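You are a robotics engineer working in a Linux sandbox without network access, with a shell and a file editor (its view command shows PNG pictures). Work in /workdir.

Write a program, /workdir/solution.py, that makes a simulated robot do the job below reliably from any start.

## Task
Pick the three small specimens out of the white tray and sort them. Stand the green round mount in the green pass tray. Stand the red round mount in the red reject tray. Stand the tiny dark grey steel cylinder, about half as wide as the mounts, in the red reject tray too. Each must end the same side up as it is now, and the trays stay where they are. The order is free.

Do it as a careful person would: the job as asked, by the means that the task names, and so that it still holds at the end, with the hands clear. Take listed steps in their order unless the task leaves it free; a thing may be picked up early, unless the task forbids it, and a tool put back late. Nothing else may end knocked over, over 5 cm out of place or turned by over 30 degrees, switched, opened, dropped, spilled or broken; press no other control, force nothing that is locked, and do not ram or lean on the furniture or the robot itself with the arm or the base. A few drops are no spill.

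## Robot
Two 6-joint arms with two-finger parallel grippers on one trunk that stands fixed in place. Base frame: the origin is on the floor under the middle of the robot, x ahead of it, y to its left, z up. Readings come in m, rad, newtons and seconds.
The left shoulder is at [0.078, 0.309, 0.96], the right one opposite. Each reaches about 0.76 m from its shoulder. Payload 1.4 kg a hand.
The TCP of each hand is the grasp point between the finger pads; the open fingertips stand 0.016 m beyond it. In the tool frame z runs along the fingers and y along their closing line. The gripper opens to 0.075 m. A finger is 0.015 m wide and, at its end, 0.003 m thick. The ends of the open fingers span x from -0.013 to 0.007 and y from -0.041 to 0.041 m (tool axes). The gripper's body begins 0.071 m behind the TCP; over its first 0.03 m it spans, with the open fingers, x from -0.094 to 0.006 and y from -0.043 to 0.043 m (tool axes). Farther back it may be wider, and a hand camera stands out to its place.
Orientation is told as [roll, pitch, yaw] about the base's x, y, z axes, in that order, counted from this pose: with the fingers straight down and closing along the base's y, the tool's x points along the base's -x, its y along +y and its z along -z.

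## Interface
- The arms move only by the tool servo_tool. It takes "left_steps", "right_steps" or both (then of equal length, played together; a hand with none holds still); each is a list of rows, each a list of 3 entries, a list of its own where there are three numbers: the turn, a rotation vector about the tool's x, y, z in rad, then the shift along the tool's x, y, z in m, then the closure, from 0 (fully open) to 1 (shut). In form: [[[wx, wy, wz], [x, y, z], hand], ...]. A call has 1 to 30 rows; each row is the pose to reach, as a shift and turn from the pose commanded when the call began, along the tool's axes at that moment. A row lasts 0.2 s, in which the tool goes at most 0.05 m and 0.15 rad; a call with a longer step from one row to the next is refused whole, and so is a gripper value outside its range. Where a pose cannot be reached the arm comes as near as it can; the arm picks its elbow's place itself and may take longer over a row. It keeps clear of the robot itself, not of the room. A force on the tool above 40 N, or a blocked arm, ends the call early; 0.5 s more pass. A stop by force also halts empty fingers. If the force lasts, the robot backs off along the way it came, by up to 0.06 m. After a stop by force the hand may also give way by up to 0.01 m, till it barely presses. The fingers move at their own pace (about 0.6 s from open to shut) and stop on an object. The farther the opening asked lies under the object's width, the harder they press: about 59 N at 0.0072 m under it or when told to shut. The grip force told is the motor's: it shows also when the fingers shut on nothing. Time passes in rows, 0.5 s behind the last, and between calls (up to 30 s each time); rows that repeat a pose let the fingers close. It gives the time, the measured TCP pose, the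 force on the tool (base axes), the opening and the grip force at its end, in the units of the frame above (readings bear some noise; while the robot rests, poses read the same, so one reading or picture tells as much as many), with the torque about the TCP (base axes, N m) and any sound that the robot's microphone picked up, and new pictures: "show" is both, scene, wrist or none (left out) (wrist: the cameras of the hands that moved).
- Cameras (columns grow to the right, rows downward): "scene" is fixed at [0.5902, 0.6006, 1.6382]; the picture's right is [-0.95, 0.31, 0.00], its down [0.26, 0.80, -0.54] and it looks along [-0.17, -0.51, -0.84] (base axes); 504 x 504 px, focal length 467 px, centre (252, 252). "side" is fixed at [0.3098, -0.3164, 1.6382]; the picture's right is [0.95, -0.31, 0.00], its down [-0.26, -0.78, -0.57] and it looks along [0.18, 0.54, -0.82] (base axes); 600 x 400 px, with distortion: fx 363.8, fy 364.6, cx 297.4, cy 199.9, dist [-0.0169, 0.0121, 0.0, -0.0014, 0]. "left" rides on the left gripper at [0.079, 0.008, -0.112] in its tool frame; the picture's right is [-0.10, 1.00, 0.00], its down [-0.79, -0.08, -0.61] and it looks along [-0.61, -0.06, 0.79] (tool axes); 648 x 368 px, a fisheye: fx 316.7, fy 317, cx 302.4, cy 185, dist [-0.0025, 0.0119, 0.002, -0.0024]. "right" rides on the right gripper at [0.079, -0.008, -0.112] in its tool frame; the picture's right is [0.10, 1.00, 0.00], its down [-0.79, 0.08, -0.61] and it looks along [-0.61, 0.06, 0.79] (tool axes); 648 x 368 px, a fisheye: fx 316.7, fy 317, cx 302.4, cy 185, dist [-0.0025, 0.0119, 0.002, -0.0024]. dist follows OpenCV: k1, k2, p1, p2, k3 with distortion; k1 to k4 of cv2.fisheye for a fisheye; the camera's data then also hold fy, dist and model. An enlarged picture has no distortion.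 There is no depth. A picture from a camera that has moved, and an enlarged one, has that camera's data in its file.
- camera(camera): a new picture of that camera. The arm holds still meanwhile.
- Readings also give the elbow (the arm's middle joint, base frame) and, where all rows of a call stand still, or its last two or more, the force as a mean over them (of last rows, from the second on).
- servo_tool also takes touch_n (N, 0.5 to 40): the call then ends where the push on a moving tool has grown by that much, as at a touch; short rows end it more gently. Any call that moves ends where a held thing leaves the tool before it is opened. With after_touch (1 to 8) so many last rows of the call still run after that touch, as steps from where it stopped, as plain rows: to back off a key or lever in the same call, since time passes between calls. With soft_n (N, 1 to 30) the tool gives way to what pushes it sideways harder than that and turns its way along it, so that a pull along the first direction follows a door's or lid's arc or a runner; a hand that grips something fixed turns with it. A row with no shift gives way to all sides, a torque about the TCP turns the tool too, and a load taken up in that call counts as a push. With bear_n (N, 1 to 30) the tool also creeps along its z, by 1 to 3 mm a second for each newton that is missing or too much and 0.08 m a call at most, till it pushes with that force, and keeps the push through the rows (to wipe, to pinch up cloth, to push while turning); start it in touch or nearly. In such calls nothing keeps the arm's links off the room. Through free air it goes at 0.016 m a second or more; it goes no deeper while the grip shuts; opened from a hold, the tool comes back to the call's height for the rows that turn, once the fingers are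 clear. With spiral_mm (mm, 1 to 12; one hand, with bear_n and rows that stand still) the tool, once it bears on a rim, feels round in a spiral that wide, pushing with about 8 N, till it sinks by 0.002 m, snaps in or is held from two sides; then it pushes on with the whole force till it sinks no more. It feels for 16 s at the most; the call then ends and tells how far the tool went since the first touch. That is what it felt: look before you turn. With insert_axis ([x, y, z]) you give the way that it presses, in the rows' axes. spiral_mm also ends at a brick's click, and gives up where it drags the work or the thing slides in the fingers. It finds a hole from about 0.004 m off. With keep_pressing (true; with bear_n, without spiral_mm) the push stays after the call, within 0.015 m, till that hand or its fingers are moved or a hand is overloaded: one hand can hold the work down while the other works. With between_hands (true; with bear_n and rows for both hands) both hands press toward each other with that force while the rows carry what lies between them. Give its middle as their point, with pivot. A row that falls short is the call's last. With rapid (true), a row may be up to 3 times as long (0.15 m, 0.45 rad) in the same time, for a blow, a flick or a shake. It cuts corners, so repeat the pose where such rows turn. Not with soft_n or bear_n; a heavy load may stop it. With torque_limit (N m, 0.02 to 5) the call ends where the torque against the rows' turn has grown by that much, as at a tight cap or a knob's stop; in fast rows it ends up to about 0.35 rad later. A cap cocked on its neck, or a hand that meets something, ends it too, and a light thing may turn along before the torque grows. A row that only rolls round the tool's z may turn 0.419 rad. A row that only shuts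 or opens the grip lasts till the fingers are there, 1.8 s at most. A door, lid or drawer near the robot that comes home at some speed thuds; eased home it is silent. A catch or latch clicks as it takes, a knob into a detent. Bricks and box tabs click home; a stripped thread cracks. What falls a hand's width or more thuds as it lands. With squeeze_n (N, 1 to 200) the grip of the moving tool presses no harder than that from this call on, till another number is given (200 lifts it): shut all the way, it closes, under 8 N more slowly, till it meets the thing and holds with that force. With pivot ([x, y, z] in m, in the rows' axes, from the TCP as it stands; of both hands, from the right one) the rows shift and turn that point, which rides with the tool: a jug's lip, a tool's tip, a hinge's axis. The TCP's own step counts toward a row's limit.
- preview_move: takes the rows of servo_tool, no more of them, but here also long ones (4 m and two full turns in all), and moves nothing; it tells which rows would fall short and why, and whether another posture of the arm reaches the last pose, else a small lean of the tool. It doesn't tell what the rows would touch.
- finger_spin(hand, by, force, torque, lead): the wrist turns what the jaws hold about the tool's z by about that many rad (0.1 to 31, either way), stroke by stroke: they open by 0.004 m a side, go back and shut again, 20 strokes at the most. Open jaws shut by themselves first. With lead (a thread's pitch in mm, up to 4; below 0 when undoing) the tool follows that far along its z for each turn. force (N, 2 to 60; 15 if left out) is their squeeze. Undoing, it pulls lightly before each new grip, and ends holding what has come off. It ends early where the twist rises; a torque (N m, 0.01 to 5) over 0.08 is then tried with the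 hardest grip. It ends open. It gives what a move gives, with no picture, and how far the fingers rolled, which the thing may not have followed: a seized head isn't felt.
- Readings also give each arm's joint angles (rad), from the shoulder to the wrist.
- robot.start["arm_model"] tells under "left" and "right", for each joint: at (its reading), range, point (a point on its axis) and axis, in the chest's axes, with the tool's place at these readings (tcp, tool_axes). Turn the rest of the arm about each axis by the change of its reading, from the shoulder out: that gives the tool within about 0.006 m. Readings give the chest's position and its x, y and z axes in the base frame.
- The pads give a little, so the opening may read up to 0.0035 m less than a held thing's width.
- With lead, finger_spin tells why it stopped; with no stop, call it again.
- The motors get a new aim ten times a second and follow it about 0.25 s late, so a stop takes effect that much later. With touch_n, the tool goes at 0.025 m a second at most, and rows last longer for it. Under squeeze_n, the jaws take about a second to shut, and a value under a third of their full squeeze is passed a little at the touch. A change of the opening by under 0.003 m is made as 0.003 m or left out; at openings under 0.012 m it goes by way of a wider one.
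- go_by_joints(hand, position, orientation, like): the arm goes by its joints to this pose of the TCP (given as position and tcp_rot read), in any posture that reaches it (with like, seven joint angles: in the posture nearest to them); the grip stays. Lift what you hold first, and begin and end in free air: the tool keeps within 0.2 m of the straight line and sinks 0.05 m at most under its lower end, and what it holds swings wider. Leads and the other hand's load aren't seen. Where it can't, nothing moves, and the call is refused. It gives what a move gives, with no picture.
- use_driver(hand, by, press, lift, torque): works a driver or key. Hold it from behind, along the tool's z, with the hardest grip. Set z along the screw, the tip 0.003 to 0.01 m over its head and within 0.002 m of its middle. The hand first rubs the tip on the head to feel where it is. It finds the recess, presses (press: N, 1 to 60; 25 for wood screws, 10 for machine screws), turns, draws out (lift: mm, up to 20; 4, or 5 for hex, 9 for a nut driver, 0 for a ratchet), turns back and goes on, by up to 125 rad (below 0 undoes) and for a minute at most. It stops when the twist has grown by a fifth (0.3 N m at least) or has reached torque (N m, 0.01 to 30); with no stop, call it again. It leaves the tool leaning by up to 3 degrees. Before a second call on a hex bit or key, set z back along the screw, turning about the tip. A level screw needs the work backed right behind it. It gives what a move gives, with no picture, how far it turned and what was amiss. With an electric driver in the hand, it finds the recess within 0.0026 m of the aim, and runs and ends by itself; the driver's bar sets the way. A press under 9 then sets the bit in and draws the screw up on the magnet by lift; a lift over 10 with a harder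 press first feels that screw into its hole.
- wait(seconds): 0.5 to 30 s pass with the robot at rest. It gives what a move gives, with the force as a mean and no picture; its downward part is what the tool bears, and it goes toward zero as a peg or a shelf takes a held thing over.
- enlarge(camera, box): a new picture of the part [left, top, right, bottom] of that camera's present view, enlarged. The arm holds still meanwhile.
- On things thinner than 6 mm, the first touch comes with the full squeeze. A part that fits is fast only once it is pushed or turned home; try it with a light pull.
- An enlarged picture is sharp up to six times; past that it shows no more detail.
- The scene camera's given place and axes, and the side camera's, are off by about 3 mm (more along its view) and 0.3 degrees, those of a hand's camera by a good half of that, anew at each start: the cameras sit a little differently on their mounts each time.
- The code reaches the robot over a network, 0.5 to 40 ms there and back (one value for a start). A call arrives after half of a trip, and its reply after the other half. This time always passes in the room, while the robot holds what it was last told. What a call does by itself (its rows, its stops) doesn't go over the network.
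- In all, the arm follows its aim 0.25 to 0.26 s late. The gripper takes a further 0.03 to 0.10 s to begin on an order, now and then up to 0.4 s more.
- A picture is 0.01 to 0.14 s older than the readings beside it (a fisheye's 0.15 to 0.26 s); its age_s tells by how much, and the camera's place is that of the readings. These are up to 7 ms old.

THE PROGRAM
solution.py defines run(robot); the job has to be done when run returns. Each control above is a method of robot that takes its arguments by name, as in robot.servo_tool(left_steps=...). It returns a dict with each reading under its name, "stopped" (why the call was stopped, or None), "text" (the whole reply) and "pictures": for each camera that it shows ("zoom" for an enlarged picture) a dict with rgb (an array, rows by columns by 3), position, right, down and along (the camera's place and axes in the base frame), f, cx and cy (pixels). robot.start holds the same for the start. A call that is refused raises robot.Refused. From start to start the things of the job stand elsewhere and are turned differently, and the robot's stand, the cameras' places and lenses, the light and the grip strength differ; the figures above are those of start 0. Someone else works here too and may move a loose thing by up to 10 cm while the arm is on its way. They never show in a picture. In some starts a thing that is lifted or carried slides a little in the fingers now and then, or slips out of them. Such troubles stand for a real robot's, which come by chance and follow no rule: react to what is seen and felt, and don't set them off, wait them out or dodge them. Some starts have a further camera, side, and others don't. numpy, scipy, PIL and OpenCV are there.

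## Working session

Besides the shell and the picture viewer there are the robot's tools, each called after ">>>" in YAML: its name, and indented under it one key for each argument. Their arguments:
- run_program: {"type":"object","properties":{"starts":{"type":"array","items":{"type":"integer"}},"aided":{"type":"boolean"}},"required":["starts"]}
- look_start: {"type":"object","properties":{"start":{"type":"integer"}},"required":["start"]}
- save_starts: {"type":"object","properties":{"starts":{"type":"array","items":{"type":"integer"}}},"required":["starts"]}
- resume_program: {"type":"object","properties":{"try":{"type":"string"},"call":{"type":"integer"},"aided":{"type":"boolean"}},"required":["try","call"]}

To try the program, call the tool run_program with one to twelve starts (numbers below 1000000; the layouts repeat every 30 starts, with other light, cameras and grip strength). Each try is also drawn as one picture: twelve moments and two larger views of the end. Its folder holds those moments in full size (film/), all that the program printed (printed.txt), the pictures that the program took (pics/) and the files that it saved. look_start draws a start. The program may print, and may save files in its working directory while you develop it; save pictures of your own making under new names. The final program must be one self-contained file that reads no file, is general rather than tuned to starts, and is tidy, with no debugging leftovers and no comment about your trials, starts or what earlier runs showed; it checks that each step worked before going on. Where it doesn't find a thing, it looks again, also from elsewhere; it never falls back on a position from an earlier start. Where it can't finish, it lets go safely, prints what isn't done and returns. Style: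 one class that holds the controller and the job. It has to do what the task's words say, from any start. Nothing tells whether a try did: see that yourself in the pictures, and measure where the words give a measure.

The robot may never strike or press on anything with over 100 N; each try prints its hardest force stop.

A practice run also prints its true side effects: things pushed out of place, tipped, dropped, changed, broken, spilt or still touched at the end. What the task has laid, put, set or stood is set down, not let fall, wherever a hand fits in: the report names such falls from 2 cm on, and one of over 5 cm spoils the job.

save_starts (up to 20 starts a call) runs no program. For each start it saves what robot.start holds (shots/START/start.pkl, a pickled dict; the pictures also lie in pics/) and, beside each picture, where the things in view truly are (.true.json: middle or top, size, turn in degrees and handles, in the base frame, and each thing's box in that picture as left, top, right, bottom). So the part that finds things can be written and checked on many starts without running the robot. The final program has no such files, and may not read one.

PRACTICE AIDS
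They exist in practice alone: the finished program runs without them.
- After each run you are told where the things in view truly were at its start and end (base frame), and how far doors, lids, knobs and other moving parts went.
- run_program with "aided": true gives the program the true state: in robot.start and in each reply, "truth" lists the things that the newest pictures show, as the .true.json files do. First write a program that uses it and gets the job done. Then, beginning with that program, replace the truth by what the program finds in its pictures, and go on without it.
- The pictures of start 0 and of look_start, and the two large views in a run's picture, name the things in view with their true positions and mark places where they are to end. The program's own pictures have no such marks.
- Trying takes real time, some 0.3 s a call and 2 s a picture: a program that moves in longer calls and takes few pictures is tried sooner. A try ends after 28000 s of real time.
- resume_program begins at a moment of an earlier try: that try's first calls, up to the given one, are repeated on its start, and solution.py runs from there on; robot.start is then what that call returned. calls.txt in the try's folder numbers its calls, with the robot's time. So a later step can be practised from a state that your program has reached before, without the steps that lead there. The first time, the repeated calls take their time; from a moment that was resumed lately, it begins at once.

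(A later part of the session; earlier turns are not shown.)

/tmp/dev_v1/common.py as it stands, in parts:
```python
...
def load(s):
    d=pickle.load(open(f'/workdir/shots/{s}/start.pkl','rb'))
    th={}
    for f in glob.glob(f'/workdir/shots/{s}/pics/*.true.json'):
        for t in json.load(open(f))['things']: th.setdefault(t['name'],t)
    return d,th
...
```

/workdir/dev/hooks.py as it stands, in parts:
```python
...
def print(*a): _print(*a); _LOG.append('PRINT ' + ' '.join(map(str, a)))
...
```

```bash
cd /workdir/dev; cat p2_geom.py p3_vis.py
```

```text
# ---------------------------------------------------------------------------------- geometry

def turn(vector):
    """Rotation matrix of a rotation vector."""
    return cv2.Rodrigues(np.array(vector, float))[0]


def turn_vector(matrix):
    """Rotation vector of a rotation matrix."""
    return Rotation.from_matrix(matrix).as_rotvec()


def tool_axes(roll, pitch, yaw):
    """The tool's axes, as columns, for an orientation as the robot tells it."""
    return Rotation.from_euler("xyz", [roll, pitch, yaw]).as_matrix() @ np.diag([-1.0, 1.0, -1.0])


def footprint(shape, grow=0.0):
    """Points round a rounded rectangle that is grown by a margin."""
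    length, width, _, radius = shape
    points = []
    for quarter, signs in enumerate([(1, 1), (-1, 1), (-1, -1), (1, -1)]):
        angles = (np.linspace(0, 1, 9) + quarter) * np.pi / 2
        centre = np.multiply(signs, [length / 2 - radius, width / 2 - radius])
        points.append(centre + (radius + grow) * np.c_[np.cos(angles), np.sin(angles)])
    return np.vstack(points)


def along(path, lengths, shares):
    """Points at the given shares of a path whose pieces have the given lengths."""
    run = np.r_[0, np.cumsum(lengths)]
    return np.stack([np.interp(shares * run[-1], run, column) for column in path.T], axis=1)


def grid(area, step):
    """Points on the bench that cover an area, given by its two corners."""
    xs, ys = (np.arange(low, high + step / 2, step) for low, high in zip(*area))
    return np.stack(np.meshgrid(xs, ys, [BENCH_Z]), axis=-1).reshape(-1, 3)


def make_thing(name, z):
    """A tray or specimen that stands at a height; its place is still to be found."""
    colour, shape = (TRAYS.get(name) or SPECIMENS[name])[:2]
    return SimpleNamespace(name=name, colour=colour, shape=shape, foot=z * UP, yaw=0.0)


def solid(thing):
    """Corner points of a thing's convex hull in the base frame; its edges are rounded."""
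    height = thing.shape[2]
    if thing.name in TRAYS:
        layers = [(0, 0.0035), (0.001, 0.001), (0.0035, 0),
                  (height - 0.0018, 0), (height - 0.0005, 0.0005), (height, 0.0018)]
    else:
        layers = [(CHAMFER, 0), (height - CHAMFER, 0), (height, CHAMFER)]
    points = np.vstack([np.insert(footprint(thing.shape, -inset), 2, z, axis=1) for z, inset in layers])
    return points @ turn(thing.yaw * UP).T + thing.foot


def in_own_frame(thing, points):
    """Points as told from a thing's foot, along its length, width and height."""
    return (np.asarray(points) - thing.foot) @ turn(thing.yaw * UP)


def outside(thing, points):
    """Level distance of points from a thing's outline; below zero inside it."""
    length, width, _, radius = thing.shape
    excess = np.abs(in_own_frame(thing, points)[..., :2]) - [length / 2 - radius, width / 2 - radius]
    return np.linalg.norm(np.maximum(excess, 0), axis=-1) + np.minimum(excess.max(axis=-1), 0) - radius


def changed(record, **fields):
    """A copy of a record with some fields replaced."""
    return SimpleNamespace(**{**vars(record), **fields})


def both_sides(outline, gap=0.0):
    """Points of both sides of the hand in the tool frame, from those of one."""
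    return [(outline + [0, gap / 2, 0]) * [1, side, 1] for side in (1, -1)]


def arm_frames(chain, angles):
    """TCP, tool axes, and each joint's point and axis, at the given joint angles."""
    rotation, shift = chain.chest_axes, chain.chest
    points, axes = [], []
    for point, axis, change in zip(chain.points, chain.axes, angles - chain.at):
        step = turn(axis * change)
        shift = shift + rotation @ (point - step @ point)
        rotation = rotation @ step
        points.append(rotation @ point + shift)
        axes.append(rotation @ axis)
    return rotation @ chain.tcp + shift, rotation @ chain.tool, np.array(points), np.array(axes)


def arm_posture(chain, position, axes):
    """Joint angles that bring the tool to a pose, or None."""
    angles = chain.at.copy()
    for _ in range(30):
        tcp, tool, points, joint_axes = arm_frames(chain, angles)
        error = np.r_[position - tcp, 0.2 * turn_vector(axes @ tool.T)]
        if np.linalg.norm(error) < 3e-4:
            return angles
        slopes = np.c_[np.cross(joint_axes, tcp - points), 0.2 * joint_axes].T
        step = np.linalg.solve(slopes.T @ slopes + 1e-4 * np.eye(len(angles)), slopes.T @ error)
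        step *= min(1.0, 0.4 / np.abs(step).max())
        angles = np.clip(angles + step, *chain.limits.T)
    return None


# ------------------------------------------------------------------------------------ vision

def make_view(picture):
    """A picture with its camera's data, in the form that the functions below take."""
    return SimpleNamespace(
        rgb=picture["rgb"].astype(np.float32),
        eye=np.array(picture["position"], float),
        axes=np.stack([picture[key] for key in ("right", "down", "along")], axis=1),
        focal=np.array([picture["f"], picture.get("fy", picture["f"])]),
        centre=np.array([picture["cx"], picture["cy"]]) - 0.5,
        model=picture.get("model"),
        dist=picture.get("dist"))


def project(view, points):
    """Pixel (column, row) of each point; NaN where the lens cannot see it."""
    local = (np.asarray(points) - view.eye) @ view.axes
    across = np.linalg.norm(local[..., :2], axis=-1, keepdims=True) + 1e-12
    angle = np.arctan2(across, local[..., 2:])
    angle = np.where(angle < (1.0 if view.model == "radial" else 1.4), angle, np.nan)
    if view.model == "fisheye":
        radius = angle * np.polyval([*view.dist[::-1], 1.0], angle ** 2)
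        flat = local[..., :2] / across * radius
    else:
        flat = local[..., :2] / across * np.tan(angle)
    if view.model == "radial":
        k1, k2, p1, p2, k3 = view.dist
        r2 = np.sum(flat ** 2, axis=-1, keepdims=True)
        gain = np.polyval([k3, k2, k1, 1.0], r2) + 2 * flat @ np.array([[p2], [p1]])
        flat = flat * gain + r2 * [p2, p1]
    return view.centre + view.focal * flat


def sample(image, pixels):
    """Values of a one-channel image at pixels; NaN outside the image."""
    pixels = np.nan_to_num(pixels, nan=-9.0)
    return map_coordinates(image, [pixels[..., 1], pixels[..., 0]], order=1, cval=np.nan)


def likeness(view, colour):
    """How much each pixel looks like a colour; a clear edge is a step of one or more."""
    red, green, blue = np.moveaxis(cv2.GaussianBlur(view.rgb, (0, 0), 0.7), -1, 0)
    total = red + green + blue + 30
    if colour == "red":
        return np.clip((red - np.maximum(green, blue)) / total / 0.15, 0, 2.0)
    if colour == "green":
        return np.clip((green - np.maximum(red, blue)) / total / 0.08, 0, 3.0)
    low = np.minimum(np.minimum(red, green), blue)
    high = np.maximum(np.maximum(red, green), blue)
    if colour == "white":
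        return np.log(low + 15) / 0.5
    return -np.log(high + 15) / 0.3 - np.clip((high - low) / total - 0.08, 0, 0.15) / 0.03


def blanked(view, corners):
    """A view with a convex solid taken out."""
    rgb = view.rgb.copy()
    cv2.fillConvexPoly(rgb, cv2.convexHull(np.int32(np.nan_to_num(project(view, corners)))), (np.nan,) * 3)
    return changed(view, rgb=rgb)


def frame_box(view, points):
    """The square part of a view that holds some points, as left, top, right, bottom."""
    pixels = project(view, points)
    low, high = np.nanmin(pixels, axis=0), np.nanmax(pixels, axis=0)
    size = np.array(view.rgb.shape[1::-1])
    width = int(min((high - low).max() + 4, size.min()))
    corner = np.clip((low + high - width) / 2, 0, size - width).astype(int)
    return [*corner.tolist(), *(corner + width).tolist()]


def search(view, like, thing, area, yaws):
    """The pose within an area at which a thing's outline stands out best, and its score.

    The picture is laid onto the planes of the thing's foot and top.  Where both show the thing
    lies its footprint, whatever the angle of view.
    """
    width, height = thing.shape[1:3]
    step = max(width / 36, 0.001)
    band = max(width / 24, 0.002)
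    pad = int((np.hypot(*thing.shape[:2]) / 2 + band) / step) + 1
    low, high = np.array(area)
    counts = ((high - low) / step).astype(int) + 1
    xs, ys = (low[i] + step * np.arange(-pad, counts[i] + pad) for i in range(2))
    plane = np.stack(np.meshgrid(xs, ys, [thing.foot[2]], indexing="ij"), axis=-1)[:, :, 0]
    plan = np.minimum(*(sample(like, project(view, plane + z * UP)) for z in (0, height)))

    rings = [np.vstack([ring, ring[:1]]) for ring in (footprint(thing.shape, g) for g in (-band, band))]
    lengths = np.linalg.norm(np.diff(rings[1], axis=0), axis=1)
    rings = [along(ring, lengths, np.arange(32) / 32) for ring in rings]
    best = (-np.inf, None)
    for yaw in yaws:
        inner, outer = (np.rint(ring @ turn(yaw * UP)[:2, :2].T / step).astype(int) + pad for ring in rings)
        score = np.zeros(counts, np.float32)
        for (i, j), (k, m) in zip(inner, outer):
            contrast = (plan[i:i + counts[0], j:j + counts[1]] - plan[k:k + counts[0], m:m + counts[1]])
            score += np.nan_to_num(np.clip(contrast, -0.5, 1.0))
        cell = np.unravel_index(score.argmax(), score.shape)
        if score[cell] / len(inner) > best[0]:
            foot = np.r_[low + step * np.array(cell), thing.foot[2]]
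            best = (score[cell] / len(inner), changed(thing, foot=foot, yaw=yaw))
    return best


def specimen_scores(view, specimen, feet, in_sight):
    """How well a view shows a specimen that stands at each of some places, and how well its top mark."""
    radius, height = specimen.shape[0] / 2, specimen.shape[2]
    toward = (view.eye - feet) * [1, 1, 0]
    toward /= np.linalg.norm(toward, axis=1, keepdims=True)
    frames = np.stack([toward, np.cross(UP, toward), np.broadcast_to(UP, feet.shape)], axis=1)
    images = [*np.moveaxis(np.log(cv2.GaussianBlur(view.rgb, (0, 0), 0.7) + 15), -1, 0), likeness(view, specimen.colour)]

    def ring(degrees, share, z):
        angles = np.radians(degrees)
        return np.c_[share * radius * np.cos(angles), share * radius * np.sin(angles), np.full(len(angles), z)]

    def read(points):
        pixels = project(view, feet[:, None] + points @ frames)
        values = np.stack([sample(image, pixels) for image in images], axis=-1)
        return values[..., :3], values[..., 3]

    outline = np.vstack([ring(range(120, 241, 30), 1, height - CHAMFER / 2), ring(range(-60, 61, 30), 1, CHAMFER),
                         *(ring([-90, 90], 1, share * height) for share in (0.2, 0.5, 0.8))])
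    (core, core_like), (inner, _), (outer, _), (around, around_like) = (
        read(scale * outline + (1 - scale) * height / 2 * UP) for scale in (0.84, 0.94, 1.06, 1.16))
    edges = np.tanh(np.linalg.norm(core - around, axis=-1) / 0.5) + np.tanh(np.linalg.norm(inner - outer, axis=-1) / 0.3)
    flank, flank_like = read(np.vstack([ring([-50, 0, 50], 1, share * height) for share in (0.6, 0.75)]))
    face, face_like = read(np.vstack([ring(range(0, 360, 40), share, height) for share in (0.15, 0.4)]))
    if specimen.colour == "grey":
        own = (around.max(axis=-1) - core.max(axis=-1)) / 0.4
        own[:, :5] = 2 - np.ptp(core[:, :5], axis=-1) / 0.3
        mark = (face.min(axis=-1).mean(axis=1) - flank.max(axis=-1).mean(axis=1)) / 0.5
    else:
        own = np.minimum(core_like, flank_like.mean(axis=1, keepdims=True))
        mark = 2 - 2 * np.quantile(face_like, 0.25, axis=1) / np.maximum(flank_like.mean(axis=1), 0.1)
    seen = in_sight(feet[:, None] + outline @ frames)
    body = np.sum(seen * np.nan_to_num(edges / 2 * np.clip(own, 0, 1)), axis=1) / np.maximum(seen.sum(axis=1), 11)
    return body, np.nan_to_num(np.clip(mark, 0, 1))


def silhouette(view, corners, count):
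    """Points spread over the silhouette of a convex solid, their pixels and outward normals."""
    rays = corners - view.eye
    rays /= np.linalg.norm(rays, axis=1, keepdims=True)
    ahead = rays.mean(axis=0)
    across = np.linalg.svd(ahead[None])[2][1:]
    flat = 1000 * (rays @ across.T) / (rays @ ahead)[:, None]
    order = cv2.convexHull(flat.astype(np.float32), returnPoints=False)[:, 0]
    order = np.r_[order, order[0]]
    lengths = np.linalg.norm(np.diff(rays[order], axis=0), axis=1)
    shares = (np.arange(count) + 0.5) / count
    points = along(corners[order], lengths, shares)
    pixels = project(view, points)
    tangents = project(view, along(corners[order], lengths, shares + 1e-3)) - pixels
    normals = tangents[:, ::-1] * [1, -1] / (np.linalg.norm(tangents, axis=1, keepdims=True) + 1e-12)
    facing = np.nansum((pixels - project(view, corners.mean(axis=0))) * normals)
    return points, pixels, normals * np.sign(facing)


def find_edges(view, like, pixels, normals, reach, sharp):
    """Offset of the nearby edge along each normal; NaN where there is none.

    The edge is where the likeness falls most, or, if sharp, where the colour changes most.
    """
    offsets = np.arange(-reach - 1.5, reach + 1.75, 0.5)
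    lines = pixels[:, None] + offsets[:, None] * normals[:, None]
    profile = sample(like, lines)
    fall = profile[:, :-6] - profile[:, 6:]
    slope = profile[:, 2:-4] - profile[:, 4:-2] + 0.2 * fall
    if sharp:
        smooth = cv2.GaussianBlur(view.rgb, (0, 0), 0.7)
        colours = np.stack([sample(smooth[..., channel], lines) for channel in range(3)], axis=-1)
        slope = np.linalg.norm(colours[:, 2:-4] - colours[:, 4:-2], axis=-1)
    slope = np.nan_to_num(np.where(fall > 0.1, slope, 0))
    rows = np.arange(len(pixels))
    peak = np.clip(slope.argmax(axis=1), 1, slope.shape[1] - 2)
    before, top, after = (slope[rows, peak + shift] for shift in (-1, 0, 1))
    between = np.clip(0.5 * (before - after) / np.minimum(before - 2 * top + after, -1e-9), -1, 1)
    return np.where(fall[rows, peak] > 0.25, offsets[peak + 3] + 0.5 * between, np.nan)


def fit(view, like, solids, pivot, spread, reach, usable):
    """Move convex solids as one body until their silhouettes lie on the picture's edges.

    spread holds the expected size of the turn about the pivot and of the shift (six numbers),
    reach the farthest edge to look for, in pixels, and usable tells which points count.  Returns
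    the turn, the shift and the share of the silhouette that the picture confirms.
    """
    def moved(state, points):
        return (points - pivot) @ turn(state[:3]).T + pivot + state[3:]

    state = np.zeros(6)
    stiffness = np.asarray(spread, float) ** -2
    for radius in [*np.geomspace(max(reach, 3), 3, 8), 2.5, 2.5, 2]:
        parts = [silhouette(view, moved(state, corners), 120) for corners in solids]
        points, pixels, normals = (np.vstack(column) for column in zip(*parts))
        points = (points - pivot - state[3:]) @ turn(state[:3]) + pivot
        chosen = usable(points)
        points, pixels, normals = points[chosen], pixels[chosen], normals[chosen]
        if len(points) < 12:
            return np.eye(3), np.zeros(3), 0.0
        offsets = find_edges(view, like, pixels, normals, radius, sharp=radius < 3)
        found = np.isfinite(offsets)
        if found.sum() < 12:
            return np.eye(3), np.zeros(3), 0.0
        points, normals = points[found], normals[found]
        edges = pixels[found] + offsets[found, None] * normals

        def misses(trial):
            return np.nan_to_num(np.sum((project(view, moved(trial, points)) - edges) * normals, axis=1))

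        for _ in range(3):
            miss = misses(state)
            slopes = np.stack([(misses(state + step) - miss) / 1e-6 for step in 1e-6 * np.eye(6)], axis=1)
            # An edge inside the silhouette may be that of something in front; it counts for less.
            weights = 0.25 / (1 + (np.where(miss > 0, 4, 2) * miss / radius) ** 2)
            state -= np.linalg.solve(slopes.T @ (weights[:, None] * slopes) + np.diag(stiffness),
                                     slopes.T @ (weights * miss) + stiffness * state)
    return turn(state[:3]), state[3:], np.sum(np.abs(misses(state)) < max(1.5, 0.0004 / pixel_size(view, pivot))) / len(found)


def pixel_size(view, point):
    """Metres that a pixel covers at a point."""
    return np.linalg.norm(point - view.eye) / view.focal[0]


def settle(view, thing, slack, usable):
    """Fit an upright thing to a picture, starting within slack of it; returns share and thing."""
    spread = [1e-4, 1e-4, 0.3 if thing.name in TRAYS else 1e-4, 0.05, 0.05, 0.003]
    rotation, shift, share = fit(view, likeness(view, thing.colour), [solid(thing)], thing.foot, spread,
                                 slack / pixel_size(view, thing.foot), usable)
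    return share, changed(thing, foot=thing.foot + shift, yaw=thing.yaw + turn_vector(rotation)[2])


def off_label(tray):
    """The test for points of a tray's outline that no label can cover."""
    def usable(points):
        local = in_own_frame(tray, points)
        return (np.abs(local[:, 0]) > LABEL_LENGTH / 2) | (local[:, 2] > tray.shape[2] / 2)
    return usable


def level_by_tray(view, tray, pivot, doubt):
    """Find a tray in front of a hand whose tilt about a pivot is in doubt by some angle.

    Returns the share of the outline that is confirmed, the turn of the view that makes the tray
    level, and the tray as the turned view shows it.
    """
    like = likeness(view, tray.colour)
    area = (pivot[:2] - [0.06, 0.2], pivot[:2] + [0.26, 0.2])
    tilts = np.linspace(-doubt, doubt, 5 if doubt > 0.06 else 3)
    guesses = []
    for roll, pitch, rise in itertools.product(tilts, tilts, (-doubt / 8, 0, doubt / 8)):
        tilt = turn([roll, pitch, 0])
        tilted = changed(view, eye=pivot + tilt @ (view.eye - pivot), axes=tilt @ view.axes)
        score, guess = search(tilted, like, changed(tray, foot=(BENCH_Z + rise) * UP), area, TRAY_YAWS)
        guesses.append((score, guess, tilt, tilted))
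    fits = []
    for _, guess, tilt, tilted in sorted(guesses, key=lambda entry: -entry[0])[:6]:
        rotation, shift, share = fit(tilted, like, [solid(guess)], pivot, [doubt, doubt, 0.2, 0.03, 0.03, doubt / 6],
                                     20, off_label(guess))
        level = Rotation.align_vectors([UP], [rotation @ UP])[0].as_matrix()
        foot = pivot + level @ (rotation @ (guess.foot - pivot) + shift)
        if abs(foot[2] - BENCH_Z) < 0.3 * doubt and np.linalg.norm(turn_vector(level @ tilt)) < 2.2 * doubt:
            fits.append((share, level @ tilt, changed(tray, foot=foot, yaw=guess.yaw + turn_vector(level @ rotation)[2])))
    return max(fits, key=lambda entry: entry[0], default=(0.0, None, None))
```

```bash
cd /workdir/dev; cat hooks.py rep.py build.sh show.py; ls ../runs
```

```text
# ---- development hooks
import pickle as _pk, traceback as _tb
_LOG = []; _REC = []
def _f(v):
    if isinstance(v, SimpleNamespace):
        if hasattr(v, 'side'): return v.side[0].upper()
        if hasattr(v, 'foot'): return f"<{v.name} {np.round(v.foot*1000,1).tolist()} {np.degrees(v.yaw):.0f} {'' if getattr(v,'upright',1) else 'NOMARK'}>"
        return f'<grip {np.degrees(v.lean):.0f} {np.degrees(np.arctan2(-v.axes[0,1],v.axes[1,1])):.0f} {v.lift} {v.gap:.3f}>' if hasattr(v,'lean') else '<view>'
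    if isinstance(v, np.ndarray): return str(np.round(v*1000, 1).tolist()) if v.size <= 3 else '<arr>'
    if isinstance(v, (tuple, list)): return '(' + ','.join(map(_f, v[:4])) + ')'
    if isinstance(v, float): return f'{v:.3f}'
    return '<fn>' if callable(v) else str(v)
class _Robot:
    def __init__(s, r): s.r = r; s.start = r.start; s.Refused = r.Refused; _REC.append(('start', {}, r.start)); s.npic = 0
    def __getattr__(s, n):
        def call(**k):
            try: o = getattr(s.r, n)(**k)
            except s.Refused as e: _REC.append((n, k, str(e))); raise
            _REC.append((n, k, o))
            if n in ('camera', 'enlarge'): _LOG.append(f"    [{len(_REC)-1}] pic {k}")
            return o
        return call
def _wrap(n):
    fn = getattr(SpecimenSorter, n)
    def w(self, *a, **k):
        if n in _TOP: _LOG.append(f"[{len(_REC)-1}] t{self.reading['t']} {n} {_f(a)}")
        o = fn(self, *a, **k); x = ''
        h = a[0] if a and hasattr(a[0], 'side') else None
        if n == 'send':
            r = self.reading; x = f"nip {_f(self.true_pose(h)[0])} lag {_f(self.read_pose(h)[0]-h.aim)} F {r[h.side+'_force']} gap {r[h.side+'_finger_gap']} {r[h.side+'_gripper_force']}"
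            x += ' '.join(l for l in r['text'].split('\n') if 'sound' in l or 'hear' in l)
            _LOG.append(f"      [{len(_REC)-1}] {h.side[0]} {x}"); return o
        if n in ('register', 'close_look'): x = f"E {np.degrees(turn_vector(h.twist)).round(1).tolist()} d {_f(h.offset)} nip {_f(self.true_pose(h)[0])}"
        if n == 'register': x += ' ' + _f(self.things.get(a[2]))
        if n == 'check_camera': x = _f(h.camera_shift)
        if n == 'survey': x = ' '.join(map(_f, self.things.values()))
        if n not in _TOP or o is not None or x: _LOG.append(f"  {n} {_f(a)} -> {_f(o)} {x}")
        return o
    setattr(SpecimenSorter, n, w)
_TOP = ('pick', 'place', 'set_down', 'look_at', 'find', 'free', 'advance', 'sweep', 'right_up')
for _n in _TOP + ('send', 'register', 'close_look', 'check_camera', 'survey', 'plan', 'spot', 'approach', 'lower', 'destination', 'relay'):
    if hasattr(SpecimenSorter, _n): _wrap(_n)
_fit = fit
def fit(*a, **k):
    o = _fit(*a, **k); _LOG.append(f"        fit share {o[2]:.2f}"); return o
_ss = specimen_scores
def specimen_scores(*a):
    b, m = _ss(*a); i = np.argmax(b * (0.6 + 0.4 * m))
    if len(b) < 70: _LOG.append(f"        score {b[i]:.2f} mark {m[i]:.2f} {_f(a[2][i])}")
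    return b, m
_print = print
def print(*a): _print(*a); _LOG.append('PRINT ' + ' '.join(map(str, a)))
_run = run
def run(robot):
    try: _run(_Robot(robot))
    except Exception: _LOG.append(_tb.format_exc()); print(_tb.format_exc().splitlines()[-1])
    finally:
        open('log.txt', 'w').write('\n'.join(_LOG)); _pk.dump(_REC, open('rec.pkl', 'wb'))
# compact view of a run's log
import sys,re
f=sys.argv[1]; lvl=int(sys.argv[2]) if len(sys.argv)>2 else 0
lo=int(sys.argv[3]) if len(sys.argv)>3 else 0; hi=int(sys.argv[4]) if len(sys.argv)>4 else 9999
i=0; sh=[]
for l in open(f'/workdir/runs/{f}/log.txt'):
    l=l.rstrip(); m=re.match(r'\s*\[(\d+)\]',l)
    if m: i=int(m[1])
    if 'fit share' in l: sh.append(float(l.split()[-1])); continue
    if l.strip().startswith(('register','spot','check')): l+=f' sh {max(sh,default=0)}'; sh=[]
    if not lo<=i<=hi: continue
    l=re.sub(r'\(<view>,(\w+ \w+),.*?\) ->',r'\1 ->',l).replace('<view>,','')
    if lvl==0 and not re.search(r'PRINT|advance|register|Error|File|NOMARK|None E|find',l): continue
    if lvl==1 and re.match(r'\s+(\[\d+\] [lr] nip|score|look_at|destination)',l): continue
    print(l.strip()[:170])
#!/bin/bash
cd /workdir/dev
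if [ "$1" = final ]; then cat p[0-9]_*.py > ../solution.py; else cat p[0-9]_*.py hooks.py $1 > ../solution.py; fi
python3 -m py_compile ../solution.py; rm -rf ../__pycache__
import sys,cv2,numpy as np
from common import mosaic
w=int(sys.argv[1]); cols=int(sys.argv[2]); ims=[]
for f in sys.argv[3:]:
    im=cv2.imread('/workdir/runs/'+f)[:,:,::-1]
    if any(k in f for k in('zoom','left','right')): im=im[::-1,::-1]
    im=cv2.resize(im,None,fx=w/im.shape[1],fy=w/im.shape[1],interpolation=cv2.INTER_AREA).copy()
    cv2.putText(im,f[-26:],(3,12),0,0.4,(255,255,0),1); ims.append(im)
mosaic(ims,cols)
002_start6
003_start6
004_start6
005_start0
005_start10
005_start13
005_start2
005_start5
006_start0
007_start0
007_start1
007_start2
007_start3
007_start4
007_start5
008_start1
008_start2
008_start3
008_start5
```

```bash
cd /workdir/dev; sed -n '/def spot/,/def sweep/p' p4_ctl.py
```

```text
    def spot(self, view, name, area, rises=(0.0,)):
        """A specimen that stands in an area of a view, or None; rises are heights to allow for."""
        specimen = make_thing(name, BENCH_Z)
        step = specimen.shape[0] / 12
        feet = self.ground(grid(area, step))
        free = (feet[:, 0] < self.back_x + 0.015) | (feet[:, 2] > BENCH_Z)
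        for thing in self.things.values():
            if thing.name in SPECIMENS and thing.name != name and specimen.colour == "grey":
                free &= outside(thing, feet) > 0.003
        if not free.any():
            return None

        def best(feet, rise):
            feet = feet + rise * UP
            body, mark = specimen_scores(view, specimen, feet, lambda points: self.in_sight(view, points, rise))
            index = np.argmax(body * (0.6 + 0.4 * mark))
            return body[index] * (0.6 + 0.4 * mark[index]), mark[index], feet[index], rise

        _, _, foot, rise = max((best(feet[free], rise) for rise in rises), key=lambda entry: entry[0])
        score, mark, foot, rise = best(self.ground(grid((foot[:2] - step, foot[:2] + step), step / 3)), rise)
        if score < 0.55:
            return None
        specimen = changed(specimen, foot=foot, upright=mark > 0.5)
        share, fitted = settle(view, specimen, 0.002, lambda points: self.in_sight(view, points, rise))
        return fitted if share > 0.5 else specimen

    def note(self, specimen):
        """Remember where a specimen stands."""
        self.things[specimen.name] = changed(specimen, foot=self.ground(specimen.foot))
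        self.last_seen[specimen.name] = specimen.foot

    def take_stock(self, view, area, names):
        """Look for some specimens in an area of a view; returns the names of those seen."""
        seen = []
        for name in sorted(names, key=lambda name: SPECIMENS[name][0] == "grey"):
            specimen = self.spot(view, name, area)
            if specimen:
                self.note(specimen)
                seen.append(name)
        return seen

    def close_look(self, hand, name):
        """Measure a specimen under the hand in an enlarged picture; returns it, or None."""
        foot = self.things[name].foot
        nip, axes = self.true_pose(hand)
        region = foot + np.array(list(itertools.product((-0.03, 0.03), (-0.035, 0.035), (0, 0.02))))
        view = self.in_base_frame(hand, self.hand_picture(hand, (region - nip) @ axes + NIP))
        specimen = self.spot(view, name, (foot[:2] - 0.02, foot[:2] + 0.02), np.arange(-0.009, 0.01, 0.003))
        if specimen is None:
            return None
        self.note(specimen)
        hand.offset = hand.offset + self.things[name].foot - specimen.foot
        return self.things[name]

    def lookout(self, hand, point):
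        """The nip and axes from which a hand looks at a point of the bench, or None."""
        for yaw in HAND_YAWS[np.abs(HAND_YAWS) < 1.0]:
            nip = np.r_[point[:2], LOOK_Z] - LOOK_BACK * turn(yaw * UP)[:, 0]
            axes = tool_axes(0, -LEANS[0], yaw)
            if self.can_work(hand, nip, axes, 0.6, self.back_x):
                return nip, axes
        return None

    def look_at(self, hand, tray, y):
        """Look at a tray from in front of it, as near to some y as need be; returns the view."""
        places = [tray.foot, np.r_[tray.foot[0], np.clip(y, tray.foot[1] - 0.08, tray.foot[1] + 0.08)]]
        pose = self.lookout(hand, places[0]) or self.lookout(hand, places[1])
        if pose is None:
            raise RuntimeError(f"the {hand.side} hand cannot look at the {tray.name}")
        self.travel(hand, *pose, 0.012)
        if hand.camera_shift is None:
            self.check_camera(hand)
        picture = self.hand_picture(hand)
        if not self.register(hand, picture, tray.name):
            del self.things[tray.name]
            raise RuntimeError(f"the {tray.name} is not where it was")
        return self.in_base_frame(hand, picture)

    def around(self, point, reach):
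        """The stretch of the bench's lane within some reach of a point."""
        return (np.array([min(self.lane_x, point[0]) - 0.075, point[1] - reach]),
                np.array([max(self.lane_x, point[0]) + 0.075, point[1] + reach]))

    # ---- finding

    def survey(self, name):
        """Look for a tray with the fixed cameras; the white one is known by a mount in it."""
        found = []
        for camera in self.fixed_cameras:
            view = self.picture(camera)
            tray = make_thing(name, BENCH_Z)
            for _ in range(3 if name == "white tray" else 1):
                score, guess = search(view, likeness(view, tray.colour), tray, WORK_AREA, TRAY_YAWS)
                if score < 0.45:
                    break
                found.append((score, camera, settle(view, guess, 0.008, off_label(guess))[1]))
                view = blanked(view, solid(guess))
        for _, camera, tray in sorted(found, key=lambda entry: -entry[0]):
            self.things[name] = changed(tray, foot=np.r_[tray.foot[:2], BENCH_Z])
            if name != "white tray" or np.isfinite(self.lane_x):
                return
            area = (solid(tray)[:, :2].min(axis=0), solid(tray)[:, :2].max(axis=0))
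            if set(self.take_stock(self.fixed_picture(camera, area), area, SPECIMENS)) - {"steel cylinder"}:
                return
            self.things = {tray.name: tray for tray in self.trays() if tray.name != name}

    def sweep(self, name):
```

```bash
cd /workdir/dev; python3 rep.py 008_start1 2 40 100; ls ../runs/008_start1 ../runs/008_start1/film
```

```text
[40] pic {'camera': 'right', 'box': [239, 12, 402, 175]}
score 0.98 mark 1.00 [501.0, -171.2, 804.0]
spot steel cylinder -> <steel cylinder [499.5, -171.4, 804.7] 0 > sh 1.0
close_look (R,steel cylinder) -> <steel cylinder [499.5, -171.4, 804.0] 0 > E [0.3, 4.5, -1.6] d [0.8, -10.2, -16.3] nip [489.1, -174.1, 841.3]
[40] t57.4 advance (red mount)
destination (L,<red mount [576.9, 57.6, 804.0] 0 >,<grip 46 -0 0.005 0.044>,1.200) -> None
destination (R,<red mount [576.9, 57.6, 804.0] 0 >,<grip 40 -0 0.005 0.044>,0.600) -> ([543.3, -171.3, 804.0],<grip 40 -0 0.005 0.044>)
plan (<red mount [576.9, 57.6, 804.0] 0 >) -> R
[40] t57.4 look_at (R,<white tray [553.7, 58.4, 800.0] 90 >,0.058)
[41] r nip [457.8, 58.0, 895.5] lag [-0.9, -0.5, 3.9] F [-2.7, -3.9, -0.4] gap 0.0295 0.1
[42] pic {'camera': 'right'}
register (R,white tray) -> True E [-1.6, 3.9, -0.8] d [10.5, -22.8, -17.6] nip [467.7, 45.0, 894.2] <white tray [553.7, 58.4, 800.0] 90 > sh 1.0
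look_at (R,<white tray [553.7, 58.4, 800.0] 90 >,0.058) -> <view>
score 0.97 mark 1.00 [581.2, 58.4, 804.0]
spot red mount -> <red mount [578.8, 57.9, 804.6] 0 > sh 0.95
score 0.92 mark 1.00 [525.3, 110.1, 804.0]
spot green mount -> <green mount [528.1, 110.8, 802.0] -0 > sh 1.0
destination (R,<red mount [578.8, 57.9, 804.0] 0 >,<grip 46 30 0.005 0.044>,1.200) -> ([543.3, -171.3, 804.0],<grip 46 -0 0.005 0.044>)
plan (<red mount [578.8, 57.9, 804.0] 0 >) -> R
[42] t61.3 pick (R,red mount)
[43] r nip [468.0, 44.8, 894.4] lag [-0.6, -0.6, 4.1] F [-1.2, -2.5, -0.1] gap 0.0436 0.0
[44] r nip [580.9, 61.9, 854.6] lag [1.7, 3.8, 12.4] F [-7.9, -6.6, -0.2] gap 0.0436 0.0
[45] r nip [568.0, 48.5, 810.2] lag [-8.3, -5.4, -27.9] F [3.7, 3.1, -3.2] gap 0.0436 0.1
[46] r nip [578.3, 56.1, 850.8] lag [-7.3, -5.9, -13.0] F [-1.5, 0.1, 0.2] gap 0.0436 0.1
[47] pic {'camera': 'right', 'box': [235, 0, 402, 167]}
score 0.99 mark 1.00 [591.3, 61.2, 801.0]
spot red mount -> <red mount [590.9, 61.1, 800.6] 0 > sh 0.78
close_look (R,red mount) -> <red mount [590.9, 61.1, 804.0] 0 > E [-1.6, 3.9, -0.8] d [10.5, -22.8, -14.3] nip [578.3, 56.1, 854.1]
[48] r nip [584.0, 54.9, 815.2] lag [-6.6, -6.1, -26.7] F [10.8, 10.1, -0.7] gap 0.0436 0.0
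[49] r nip [592.8, 62.4, 861.0] lag [-3.9, -4.0, -2.6] F [-6.1, -6.1, -0.4] gap 0.0436 0.1
[50] r nip [587.6, 58.3, 838.4] lag [-7.2, -6.7, -16.1] F [1.6, 0.5, 1.1] gap 0.0436 0.1
[51] pic {'camera': 'right', 'box': [232, 5, 405, 178]}
score 0.89 mark 1.00 [583.4, 58.6, 810.0]
spot red mount -> <red mount [581.2, 58.1, 810.0] 0 > sh 0.73
close_look (R,red mount) -> <red mount [581.2, 58.1, 804.0] 0 > E [-1.6, 3.9, -0.8] d [10.5, -22.8, -20.3] nip [587.6, 58.3, 832.4]
approach (R,red mount) -> <grip 46 -0 0.005 0.044>
[52] r nip [581.2, 56.3, 814.5] lag [-8.3, -8.4, -25.3] F [6.7, 5.2, -0.4] gap 0.0436 0.0
lower (R,[581.2, 58.1, 818.0]) -> False
[53] pic {'camera': 'right', 'box': [220, 41, 406, 227]}
score 0.93 mark 1.00 [593.7, 59.8, 798.0]
spot red mount -> <red mount [593.7, 59.8, 798.0] 0 > sh 0.47
close_look (R,red mount) -> <red mount [593.7, 59.8, 804.0] 0 > E [-1.6, 3.9, -0.8] d [10.5, -22.8, -14.3] nip [581.2, 56.3, 820.5]
PRINT Trouble with the red mount: the red mount is not between the fingers.
[53] t73.0 free (L)
[53] t73.0 free (R)
[54] r nip [583.4, 57.9, 844.7] lag [-6.2, -7.0, -22.7] F [2.0, 1.4, -0.9] gap 0.0436 0.0
[54] t74.5 advance (red mount)
destination (R,<red mount [593.7, 59.8, 804.0] 0 >,<grip 46 -0 0.005 0.044>,0.600) -> ([543.3, -171.3, 804.0],<grip 46 -0 0.005 0.044>)
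plan (<red mount [593.7, 59.8, 804.0] 0 >) -> R
[54] t74.5 look_at (R,<white tray [553.7, 58.4, 800.0] 90 >,0.060)
[55] r nip [452.2, 53.2, 884.7] lag [-6.3, -5.1, -22.9] F [0.0, -0.3, -1.0] gap 0.0436 0.0
[56] pic {'camera': 'right'}
register (R,white tray) -> True E [-1.7, 3.8, -1.3] d [10.9, -22.0, -17.7] nip [452.6, 53.9, 881.4] <white tray [553.7, 58.4, 800.0] 90 > sh 0.96
look_at (R,<white tray [553.7, 58.4, 800.0] 90 >,0.060) -> <view>
score 0.98 mark 1.00 [582.8, 58.1, 804.0]
spot red mount -> <red mount [577.0, 57.6, 805.6] 0 > sh 0.93
score 0.94 mark 1.00 [526.2, 110.6, 804.0]
spot green mount -> <green mount [529.0, 111.1, 801.7] 0 > sh 1.0
destination (R,<red mount [577.0, 57.6, 804.0] 0 >,<grip 46 30 0.005 0.044>,1.200) -> ([543.3, -171.3, 804.0],<grip 46 -0 0.005 0.044>)
plan (<red mount [577.0, 57.6, 804.0] 0 >) -> R
[56] t76.4 pick (R,red mount)
[57] r nip [569.9, 52.4, 832.9] lag [-7.2, -5.2, -9.2] F [-8.9, -7.4, -0.9] gap 0.0436 0.2
[58] r nip [576.4, 57.1, 843.1] lag [-6.4, -4.8, -6.3] F [-9.8, -8.9, -1.5] gap 0.0436 0.1
[59] pic {'camera': 'right', 'box': [228, 0, 400, 172]}
score 0.99 mark 1.00 [582.8, 57.6, 810.0]
spot red mount -> <red mount [585.2, 57.7, 808.2] 0 > sh 0.78
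close_look (R,red mount) -> <red mount [585.2, 57.7, 804.0] 0 > E [-1.7, 3.8, -1.3] d [10.9, -22.0, -21.8] nip [576.4, 57.1, 838.9]
approach (R,red mount) -> <grip 40 -0 0.005 0.044>
[60] r nip [584.0, 58.4, 825.5] lag [-5.9, -3.9, -7.1] F [0.8, 0.8, 1.4] gap 0.0436 0.1
[61] r nip [585.0, 56.6, 822.2] lag [-5.8, -5.1, -5.9] F [-4.1, -3.4, 0.8] gap 0.0436 0.0
[62] r nip [585.1, 57.1, 818.2] lag [-5.8, -5.4, -6.9] F [-1.3, -1.1, 1.0] gap 0.0436 0.1
lower (R,[585.2, 57.7, 818.0]) -> False
[63] pic {'camera': 'right', 'box': [218, 34, 403, 219]}
score 0.87 mark 1.00 [588.5, 59.3, 801.0]
spot red mount -> <red mount [586.2, 58.9, 801.0] 0 > sh 0.72
close_look (R,red mount) -> <red mount [586.2, 58.9, 804.0] 0 > E [-1.7, 3.8, -1.3] d [10.9, -22.0, -18.9] nip [585.1, 57.1, 821.2]
[64] r nip [586.4, 57.9, 815.5] lag [-5.3, -6.0, -5.3] F [-5.3, -4.0, 1.5] gap 0.0436 0.1
[65] r nip [585.9, 58.3, 809.7] lag [-5.6, -6.4, -7.1] F [0.0, 1.0, 0.6] gap 0.0436 0.0
lower (R,[586.2, 58.9, 809.0]) -> False
[66] r nip [587.1, 59.0, 810.1] lag [-4.4, -5.7, -6.8] F [4.8, 4.7, 2.4] gap 0.0288 26.9
[67] r nip [576.5, 49.9, 812.5] lag [-14.1, -14.0, -36.1] F [-1.6, -1.2, -2.8] gap 0.0288 26.7
[68] r nip [577.3, 51.7, 824.2] lag [-13.5, -12.4, -53.9] F [-0.2, 0.7, -3.3] gap 0.0288 27.0
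[69] r nip [578.8, 53.3, 841.1] lag [-12.3, -11.1, -54.9] F [-0.8, 0.4, -3.0] gap 0.0284 26.3
[69] t92.1 place (R)
destination (R,<red mount [586.2, 58.9, 804.0] 0 >,<grip 40 -0 0.005 0.044>) -> ([543.3, -171.3, 804.0],<grip 40 -0 0.005 0.044>)
[70] r nip [540.2, 42.3, 838.0] lag [-13.1, -10.8, -58.8] F [5.1, 6.0, -0.3] gap 0.0284 26.0
[71] r nip [552.6, 53.3, 857.6] lag [-11.8, -9.0, -42.5] F [-6.2, -8.3, -1.4] gap 0.0284 26.3
[72] r nip [495.9, -167.3, 806.8] lag [1.9, 3.6, -35.5] F [2.2, 3.4, 1.7] gap 0.0284 26.2
[73] r nip [481.0, -181.8, 819.4] lag [-10.0, -7.2, -50.7] F [2.0, 1.2, -1.8] gap 0.0284 26.2
[74] r nip [487.0, -175.6, 834.8] lag [-13.5, -9.4, -53.3] F [0.1, -1.3, -3.7] gap 0.0284 26.2
[75] pic {'camera': 'right'}
register (R,red tray) -> True E [0.2, 4.3, -1.2] d [10.9, -22.0, -17.3] nip [486.9, -175.1, 836.4] <red tray [539.1, -234.6, 800.0] 18 > sh 0.79
score 0.98 mark 1.00 [513.6, -232.7, 804.0]
spot steel cylinder -> <steel cylinder [513.0, -232.4, 804.2] -0 > sh 0.98
destination (R,<red mount [586.2, 58.9, 804.0] 0 >,<grip 40 -0 0.005 0.044>) -> ([559.1, -224.6, 804.0],<grip 40 -0 0.005 0.044>)
[76] r nip [487.9, -174.8, 841.7] lag [-12.5, -9.1, -53.7] F [0.3, -1.0, -3.0] gap 0.0284 26.6
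[77] r nip [497.6, -233.6, 844.3] lag [-11.1, -8.9, -51.3] F [3.7, 1.5, -1.3] gap 0.0284 25.6
[78] r nip [507.9, -228.5, 851.1] lag [-10.4, -11.1, -44.6] F [-3.5, -2.2, 0.4] gap 0.0284 26.5
[79] pic {'camera': 'right'}
register (R,red tray) -> True E [1.1, 4.3, -0.5] d [8.6, -19.1, -15.1] nip [505.6, -225.2, 853.3] <red tray [539.1, -234.6, 800.0] 18 > sh 0.69
score 0.99 mark 1.00 [513.9, -232.8, 804.0]
spot steel cylinder -> <steel cylinder [513.5, -232.7, 804.4] -0 > sh 0.92
destination (R,<red mount [586.2, 58.9, 804.0] 0 >,<grip 40 -0 0.005 0.044>) -> ([559.1, -224.6, 804.0],<grip 40 -0 0.005 0.044>)
[79] t106.5 set_down (R,[559.1, -224.6, 804.0],<grip 40 -0 0.005 0.044>)
[80] r nip [555.6, -230.2, 812.1] lag [-4.1, -5.8, -30.2] F [-4.8, -0.7, 3.1] gap 0.0284 27.1
[81] r nip [548.5, -229.5, 813.9] lag [-13.1, -9.4, -52.0] F [-0.6, -0.2, -1.8] gap 0.0284 26.3
[82] r nip [556.7, -227.4, 833.2] lag [-13.2, -11.2, -55.1] F [0.9, -0.8, -3.4] gap 0.0284 26.7
[83] r nip [561.9, -224.3, 832.6] lag [-10.4, -10.4, -41.3] F [-2.7, -0.4, 0.7] gap 0.0284 26.3
[84] r nip [562.2, -224.0, 821.4] lag [-7.8, -9.9, -38.3] F [0.2, 0.2, 1.2] gap 0.0284 26.5
[85] r nip [559.7, -224.8, 812.8] lag [-7.8, -10.2, -39.6] F [1.6, 0.3, 2.7] gap 0.0284 26.6
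[86] r nip [561.1, -224.2, 812.5] lag [-6.5, -9.6, -36.9] F [-0.5, -1.6, 2.4] gap 0.0284 27.2
[87] r nip [563.5, -223.1, 812.3] lag [-4.3, -8.5, -34.1] F [-0.1, -0.6, 1.9] gap 0.0284 26.9
[88] r nip [563.4, -223.1, 812.8] lag [-4.4, -8.5, -40.8] F [-1.4, -1.3, -0.5] gap 0.0284 27.1
lower (R,[559.1, -224.6, 809.0]) -> True
[89] r nip [563.0, -223.3, 812.6] lag [-4.8, -8.7, -41.0] F [0.3, -0.3, 0.1] gap 0.0436 0.0
[90] r nip [554.4, -225.3, 831.4] lag [-12.9, -10.6, -51.5] F [0.6, -1.1, -2.8] gap 0.0436 0.0
[91] r nip [555.3, -225.4, 840.8] lag [-12.0, -10.7, -52.7] F [0.4, -0.5, -1.9] gap 0.0436 0.1
[92] pic {'camera': 'right', 'box': [234, 13, 398, 177]}
score 0.85 mark 1.00 [552.5, -225.6, 810.0]
spot red mount -> <red mount [552.5, -225.6, 810.0] 0 > sh 0.0
close_look (R,red mount) -> <red mount [552.5, -225.6, 804.0] 0 > E [1.1, 4.3, -0.5] d [8.6, -19.1, -21.1] nip [555.3, -225.4, 834.8]
[92] t122.5 advance (green mount)
destination (L,<green mount [529.0, 111.1, 804.0] 0 >,<grip 40 -0 0.005 0.038>,1.200) -> None
destination (R,<green mount [529.0, 111.1, 804.0] 0 >,<grip 40 15 0.005 0.044>,0.600) -> ([533.0, -359.8, 804.0],<grip 40 -0 0.005 0.044>)
plan (<green mount [529.0, 111.1, 804.0] 0 >) -> R
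[92] t122.5 look_at (R,<white tray [553.7, 58.4, 800.0] 90 >,0.111)
[93] r nip [555.7, -225.4, 842.3] lag [-11.6, -10.7, -52.5] F [0.4, -1.4, -2.7] gap 0.0436 0.1
[94] r nip [450.1, 50.7, 894.9] lag [-8.6, -7.8, -42.5] F [-3.7, -6.1, -1.6] gap 0.0436 0.1
[95] pic {'camera': 'right'}
register (R,white tray) -> True E [-1.8, 3.7, -1.1] d [10.8, -22.4, -17.4] nip [452.4, 46.5, 898.6] <white tray [553.7, 58.4, 800.0] 90 > sh 1.0
look_at (R,<white tray [553.7, 58.4, 800.0] 90 >,0.111) -> <view>
score 0.94 mark 1.00 [525.7, 110.3, 804.0]
spot green mount -> <green mount [528.8, 111.0, 801.6] -0 > sh 1.0
destination (R,<green mount [528.8, 111.0, 804.0] -0 >,<grip 46 45 0.005 0.044>,1.200) -> ([533.0, -359.8, 804.0],<grip 46 -0 0.005 0.044>)
plan (<green mount [528.8, 111.0, 804.0] -0 >) -> R
[95] t126.9 pick (R,green mount)
[96] r nip [452.7, 46.5, 899.0] lag [-8.4, -7.8, -42.2] F [-1.3, -3.2, -1.3] gap 0.0374 0.2
[97] r nip [518.7, 102.0, 805.5] lag [-10.3, -9.1, -36.5] F [-4.5, -4.9, 1.2] gap 0.0374 0.2
[98] r nip [527.8, 110.5, 833.9] lag [-9.3, -7.7, -37.4] F [-5.5, -6.0, 0.4] gap 0.0374 0.0
[99] r nip [529.2, 111.4, 840.2] lag [-8.7, -7.2, -37.6] F [-5.9, -6.1, 0.3] gap 0.0374 0.1
[100] pic {'camera': 'right', 'box': [226, 0, 405, 179]}
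score 0.95 mark 1.00 [536.3, 111.8, 804.0]
spot green mount -> <green mount [531.6, 110.0, 806.0] 0 > sh 0.68
close_look (R,green mount) -> <green mount [531.6, 110.0, 804.0] 0 > E [-1.8, 3.7, -1.1] d [10.8, -22.4, -19.5] nip [529.2, 111.4, 838.1]
approach (R,green mount) -> <grip 40 15 0.005 0.038>
../runs/008_start1:
calls.txt
film
film.png
log.txt
pics
printed.txt
rec.pkl
solution.py

../runs/008_start1/film:
00_0s.png
01_7s.png
02_32s.png
03_49s.png
04_67s.png
05_91s.png
06_110s.png
07_139s.png
08_167s.png
09_197s.png
10_249s.png
11_283s.png
```

```bash
cd /workdir/dev; python3 - <<'E'
import pickle,numpy as np
R=pickle.load(open('../runs/008_start1/rec.pkl','rb'))
for i in list(range(41,52))+[66,67,68,69,70,71,72]:
    n,k,o=R[i]
    if n=='servo_tool':
        st=k['right_steps']
        print(i,len(st),np.round(st[-1][0],3),np.round(st[-1][1],4),o['t'],o['right_position'],o['right_tcp_rot'],o['right_joint angles'] if 'right_joint angles' in o else [x for x in o if 'joint' in x])
print(R[45][2]['text']); print(R[67][2]['text'])
E
```

```text
41 9 [-0. -0.  0.] [-0.0122  0.2307 -0.0514] 61.3 [0.4513, 0.068, 0.9279] [0.005, -0.777, 0.032] [0.873, 0.674, 0.0, 1.248, 0.637, 2.117, 0.672]
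43 4 [0. 0. 0.] [0. 0. 0.] 64.6 [0.4516, 0.0679, 0.9281] [0.004, -0.78, 0.028] [0.873, 0.674, 0.0, 1.248, 0.637, 2.122, 0.674]
44 6 [-0.016  0.01   0.033] [-0.0451  0.0094  0.112 ] 66.3 [0.5643, 0.0845, 0.8882] [0.059, -0.793, -0.031] [0.737, 1.222, 0.0, 0.415, 0.836, 2.039, 0.578]
45 2 [0. 0. 0.] [ 0.0038 -0.0033  0.0013] 67.2 [0.5525, 0.0721, 0.8442] [-0.031, -0.721, 0.032] [0.735, 1.222, 0.0, 0.552, 0.799, 2.039, 0.576]
46 4 [0. 0. 0.] [-0.0238  0.0081 -0.0121] 68.2 [0.5621, 0.0791, 0.8845] [0.025, -0.768, -0.007] [0.731, 1.299, 0.0, 0.258, 0.949, 2.037, 0.572]
48 3 [ 0.    -0.105 -0.   ] [ 0.0153 -0.0019  0.0211] 69.5 [0.5665, 0.0778, 0.845] [0.03, -0.848, -0.007] [0.738, 1.112, 0.0, 0.829, 0.487, 2.08, 0.539]
49 4 [0. 0. 0.] [-0.0199  0.0055 -0.0094] 70.8 [0.5747, 0.0849, 0.8906] [0.078, -0.883, -0.046] [0.738, 1.107, 0.0, 0.684, 0.59, 2.08, 0.538]
50 2 [0. 0. 0.] [ 0.0077 -0.0013  0.0045] 71.7 [0.5699, 0.0811, 0.8682] [0.042, -0.859, -0.016] [0.738, 1.115, 0.0, 0.738, 0.562, 2.08, 0.538]
66 6 [0. 0. 0.] [0. 0. 0.] 88.8 [0.5704, 0.081, 0.845] [0.043, -0.772, -0.01] [0.723, 1.246, 0.0, 0.529, 0.714, 2.019, 0.56]
67 5 [0. 0. 0.] [-0.0221  0.0009 -0.023 ] 90.3 [0.5607, 0.0727, 0.8477] [-0.023, -0.716, 0.033] [0.723, 1.337, 0.0, 0.305, 0.922, 2.019, 0.562]
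68 4 [0. 0. 0.] [-0.0204  0.0008 -0.0213] 91.2 [0.5613, 0.0743, 0.8594] [-0.009, -0.728, 0.026] [0.723, 1.353, 0.0, 0.232, 0.965, 2.019, 0.562]
69 3 [0. 0. 0.] [-0.0123  0.0005 -0.0128] 92.1 [0.5625, 0.0756, 0.8762] [0.014, -0.747, 0.011] [0.724, 1.328, 0.0, 0.222, 0.974, 2.019, 0.562]
70 4 [ 0.015  0.017 -0.01 ] [ 0.0264 -0.0101 -0.0269] 93.4 [0.5243, 0.0648, 0.8732] [-0.007, -0.723, 0.033] [0.754, 0.979, 0.0, 0.904, 0.679, 2.028, 0.585]
71 3 [0. 0. 0.] [-0.0101  0.0086  0.0051] 94.5 [0.5363, 0.0754, 0.8927] [0.024, -0.749, 0.011] [0.752, 1.035, 0.0, 0.733, 0.756, 2.028, 0.585]
72 17 [-0.015 -0.017  0.01 ] [ 0.0938 -0.2328 -0.0109] 98.5 [0.4786, -0.1457, 0.8415] [0.077, -0.81, -0.027] [0.412, 0.374, 0.0, 2.155, -0.173, 1.81, 0.305]
t: 67.2
left_position: [0.2731, 0.4496, 0.9745]
left_tcp_rot: [0.0, -0.684, 0.004]
left_force: [1.5, 0.1, -0.2]
left_torque: [-0.01, 0.07, 0.03]
left_finger_gap: 0.0749
left_gripper_force: 0.0
left_joint angles: [-0.812, -0.398, 0.0, 2.239, 0.785, 1.096, -0.681]
left_elbow: [0.003, 0.2398, 1.203]
right_position: [0.5525, 0.0721, 0.8442]
right_tcp_rot: [-0.031, -0.721, 0.032]
right_force: [3.7, 3.1, -3.2]
right_torque: [-0.1, 0.02, -0.08]
right_finger_gap: 0.0436
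right_gripper_force: 0.1
right_joint angles: [0.735, 1.222, 0.0, 0.552, 0.799, 2.039, 0.576]
right_elbow: [0.259, -0.12, 1.0499]
right joints allow a turn about the tool's z of: [1.396, -0.175]
chest position: [-0.0001, 0.0, 0.9601]
chest axes: [[1.0, 0.0, 0.0], [0.0, 1.0, 0.0], [0.0, 0.0, 1.0]]
t: 90.3
left_position: [0.2731, 0.4496, 0.9745]
left_tcp_rot: [0.002, -0.686, 0.002]
left_force: [0.5, 0.6, -0.1]
left_torque: [0.0, 0.0, 0.03]
left_finger_gap: 0.0749
left_gripper_force: 0.1
left_joint angles: [-0.812, -0.4, 0.0, 2.241, 0.785, 1.096, -0.681]
left_elbow: [0.003, 0.2398, 1.203]
right_position: [0.5607, 0.0727, 0.8477]
right_tcp_rot: [-0.023, -0.716, 0.033]
right_force: [-1.6, -1.2, -2.8]
right_torque: [-0.09, 0.07, -0.04]
right_finger_gap: 0.0288
right_gripper_force: 26.7
right_joint angles: [0.723, 1.337, 0.0, 0.305, 0.922, 2.019, 0.562]
right_elbow: [0.2679, -0.1171, 1.021]
right joints allow a turn about the tool's z of: [1.396, 0.0]
chest position: [-0.0001, 0.0, 0.9601]
chest axes: [[1.0, 0.0, 0.0], [0.0, 1.0, 0.0], [0.0, 0.0, 1.0]]
```

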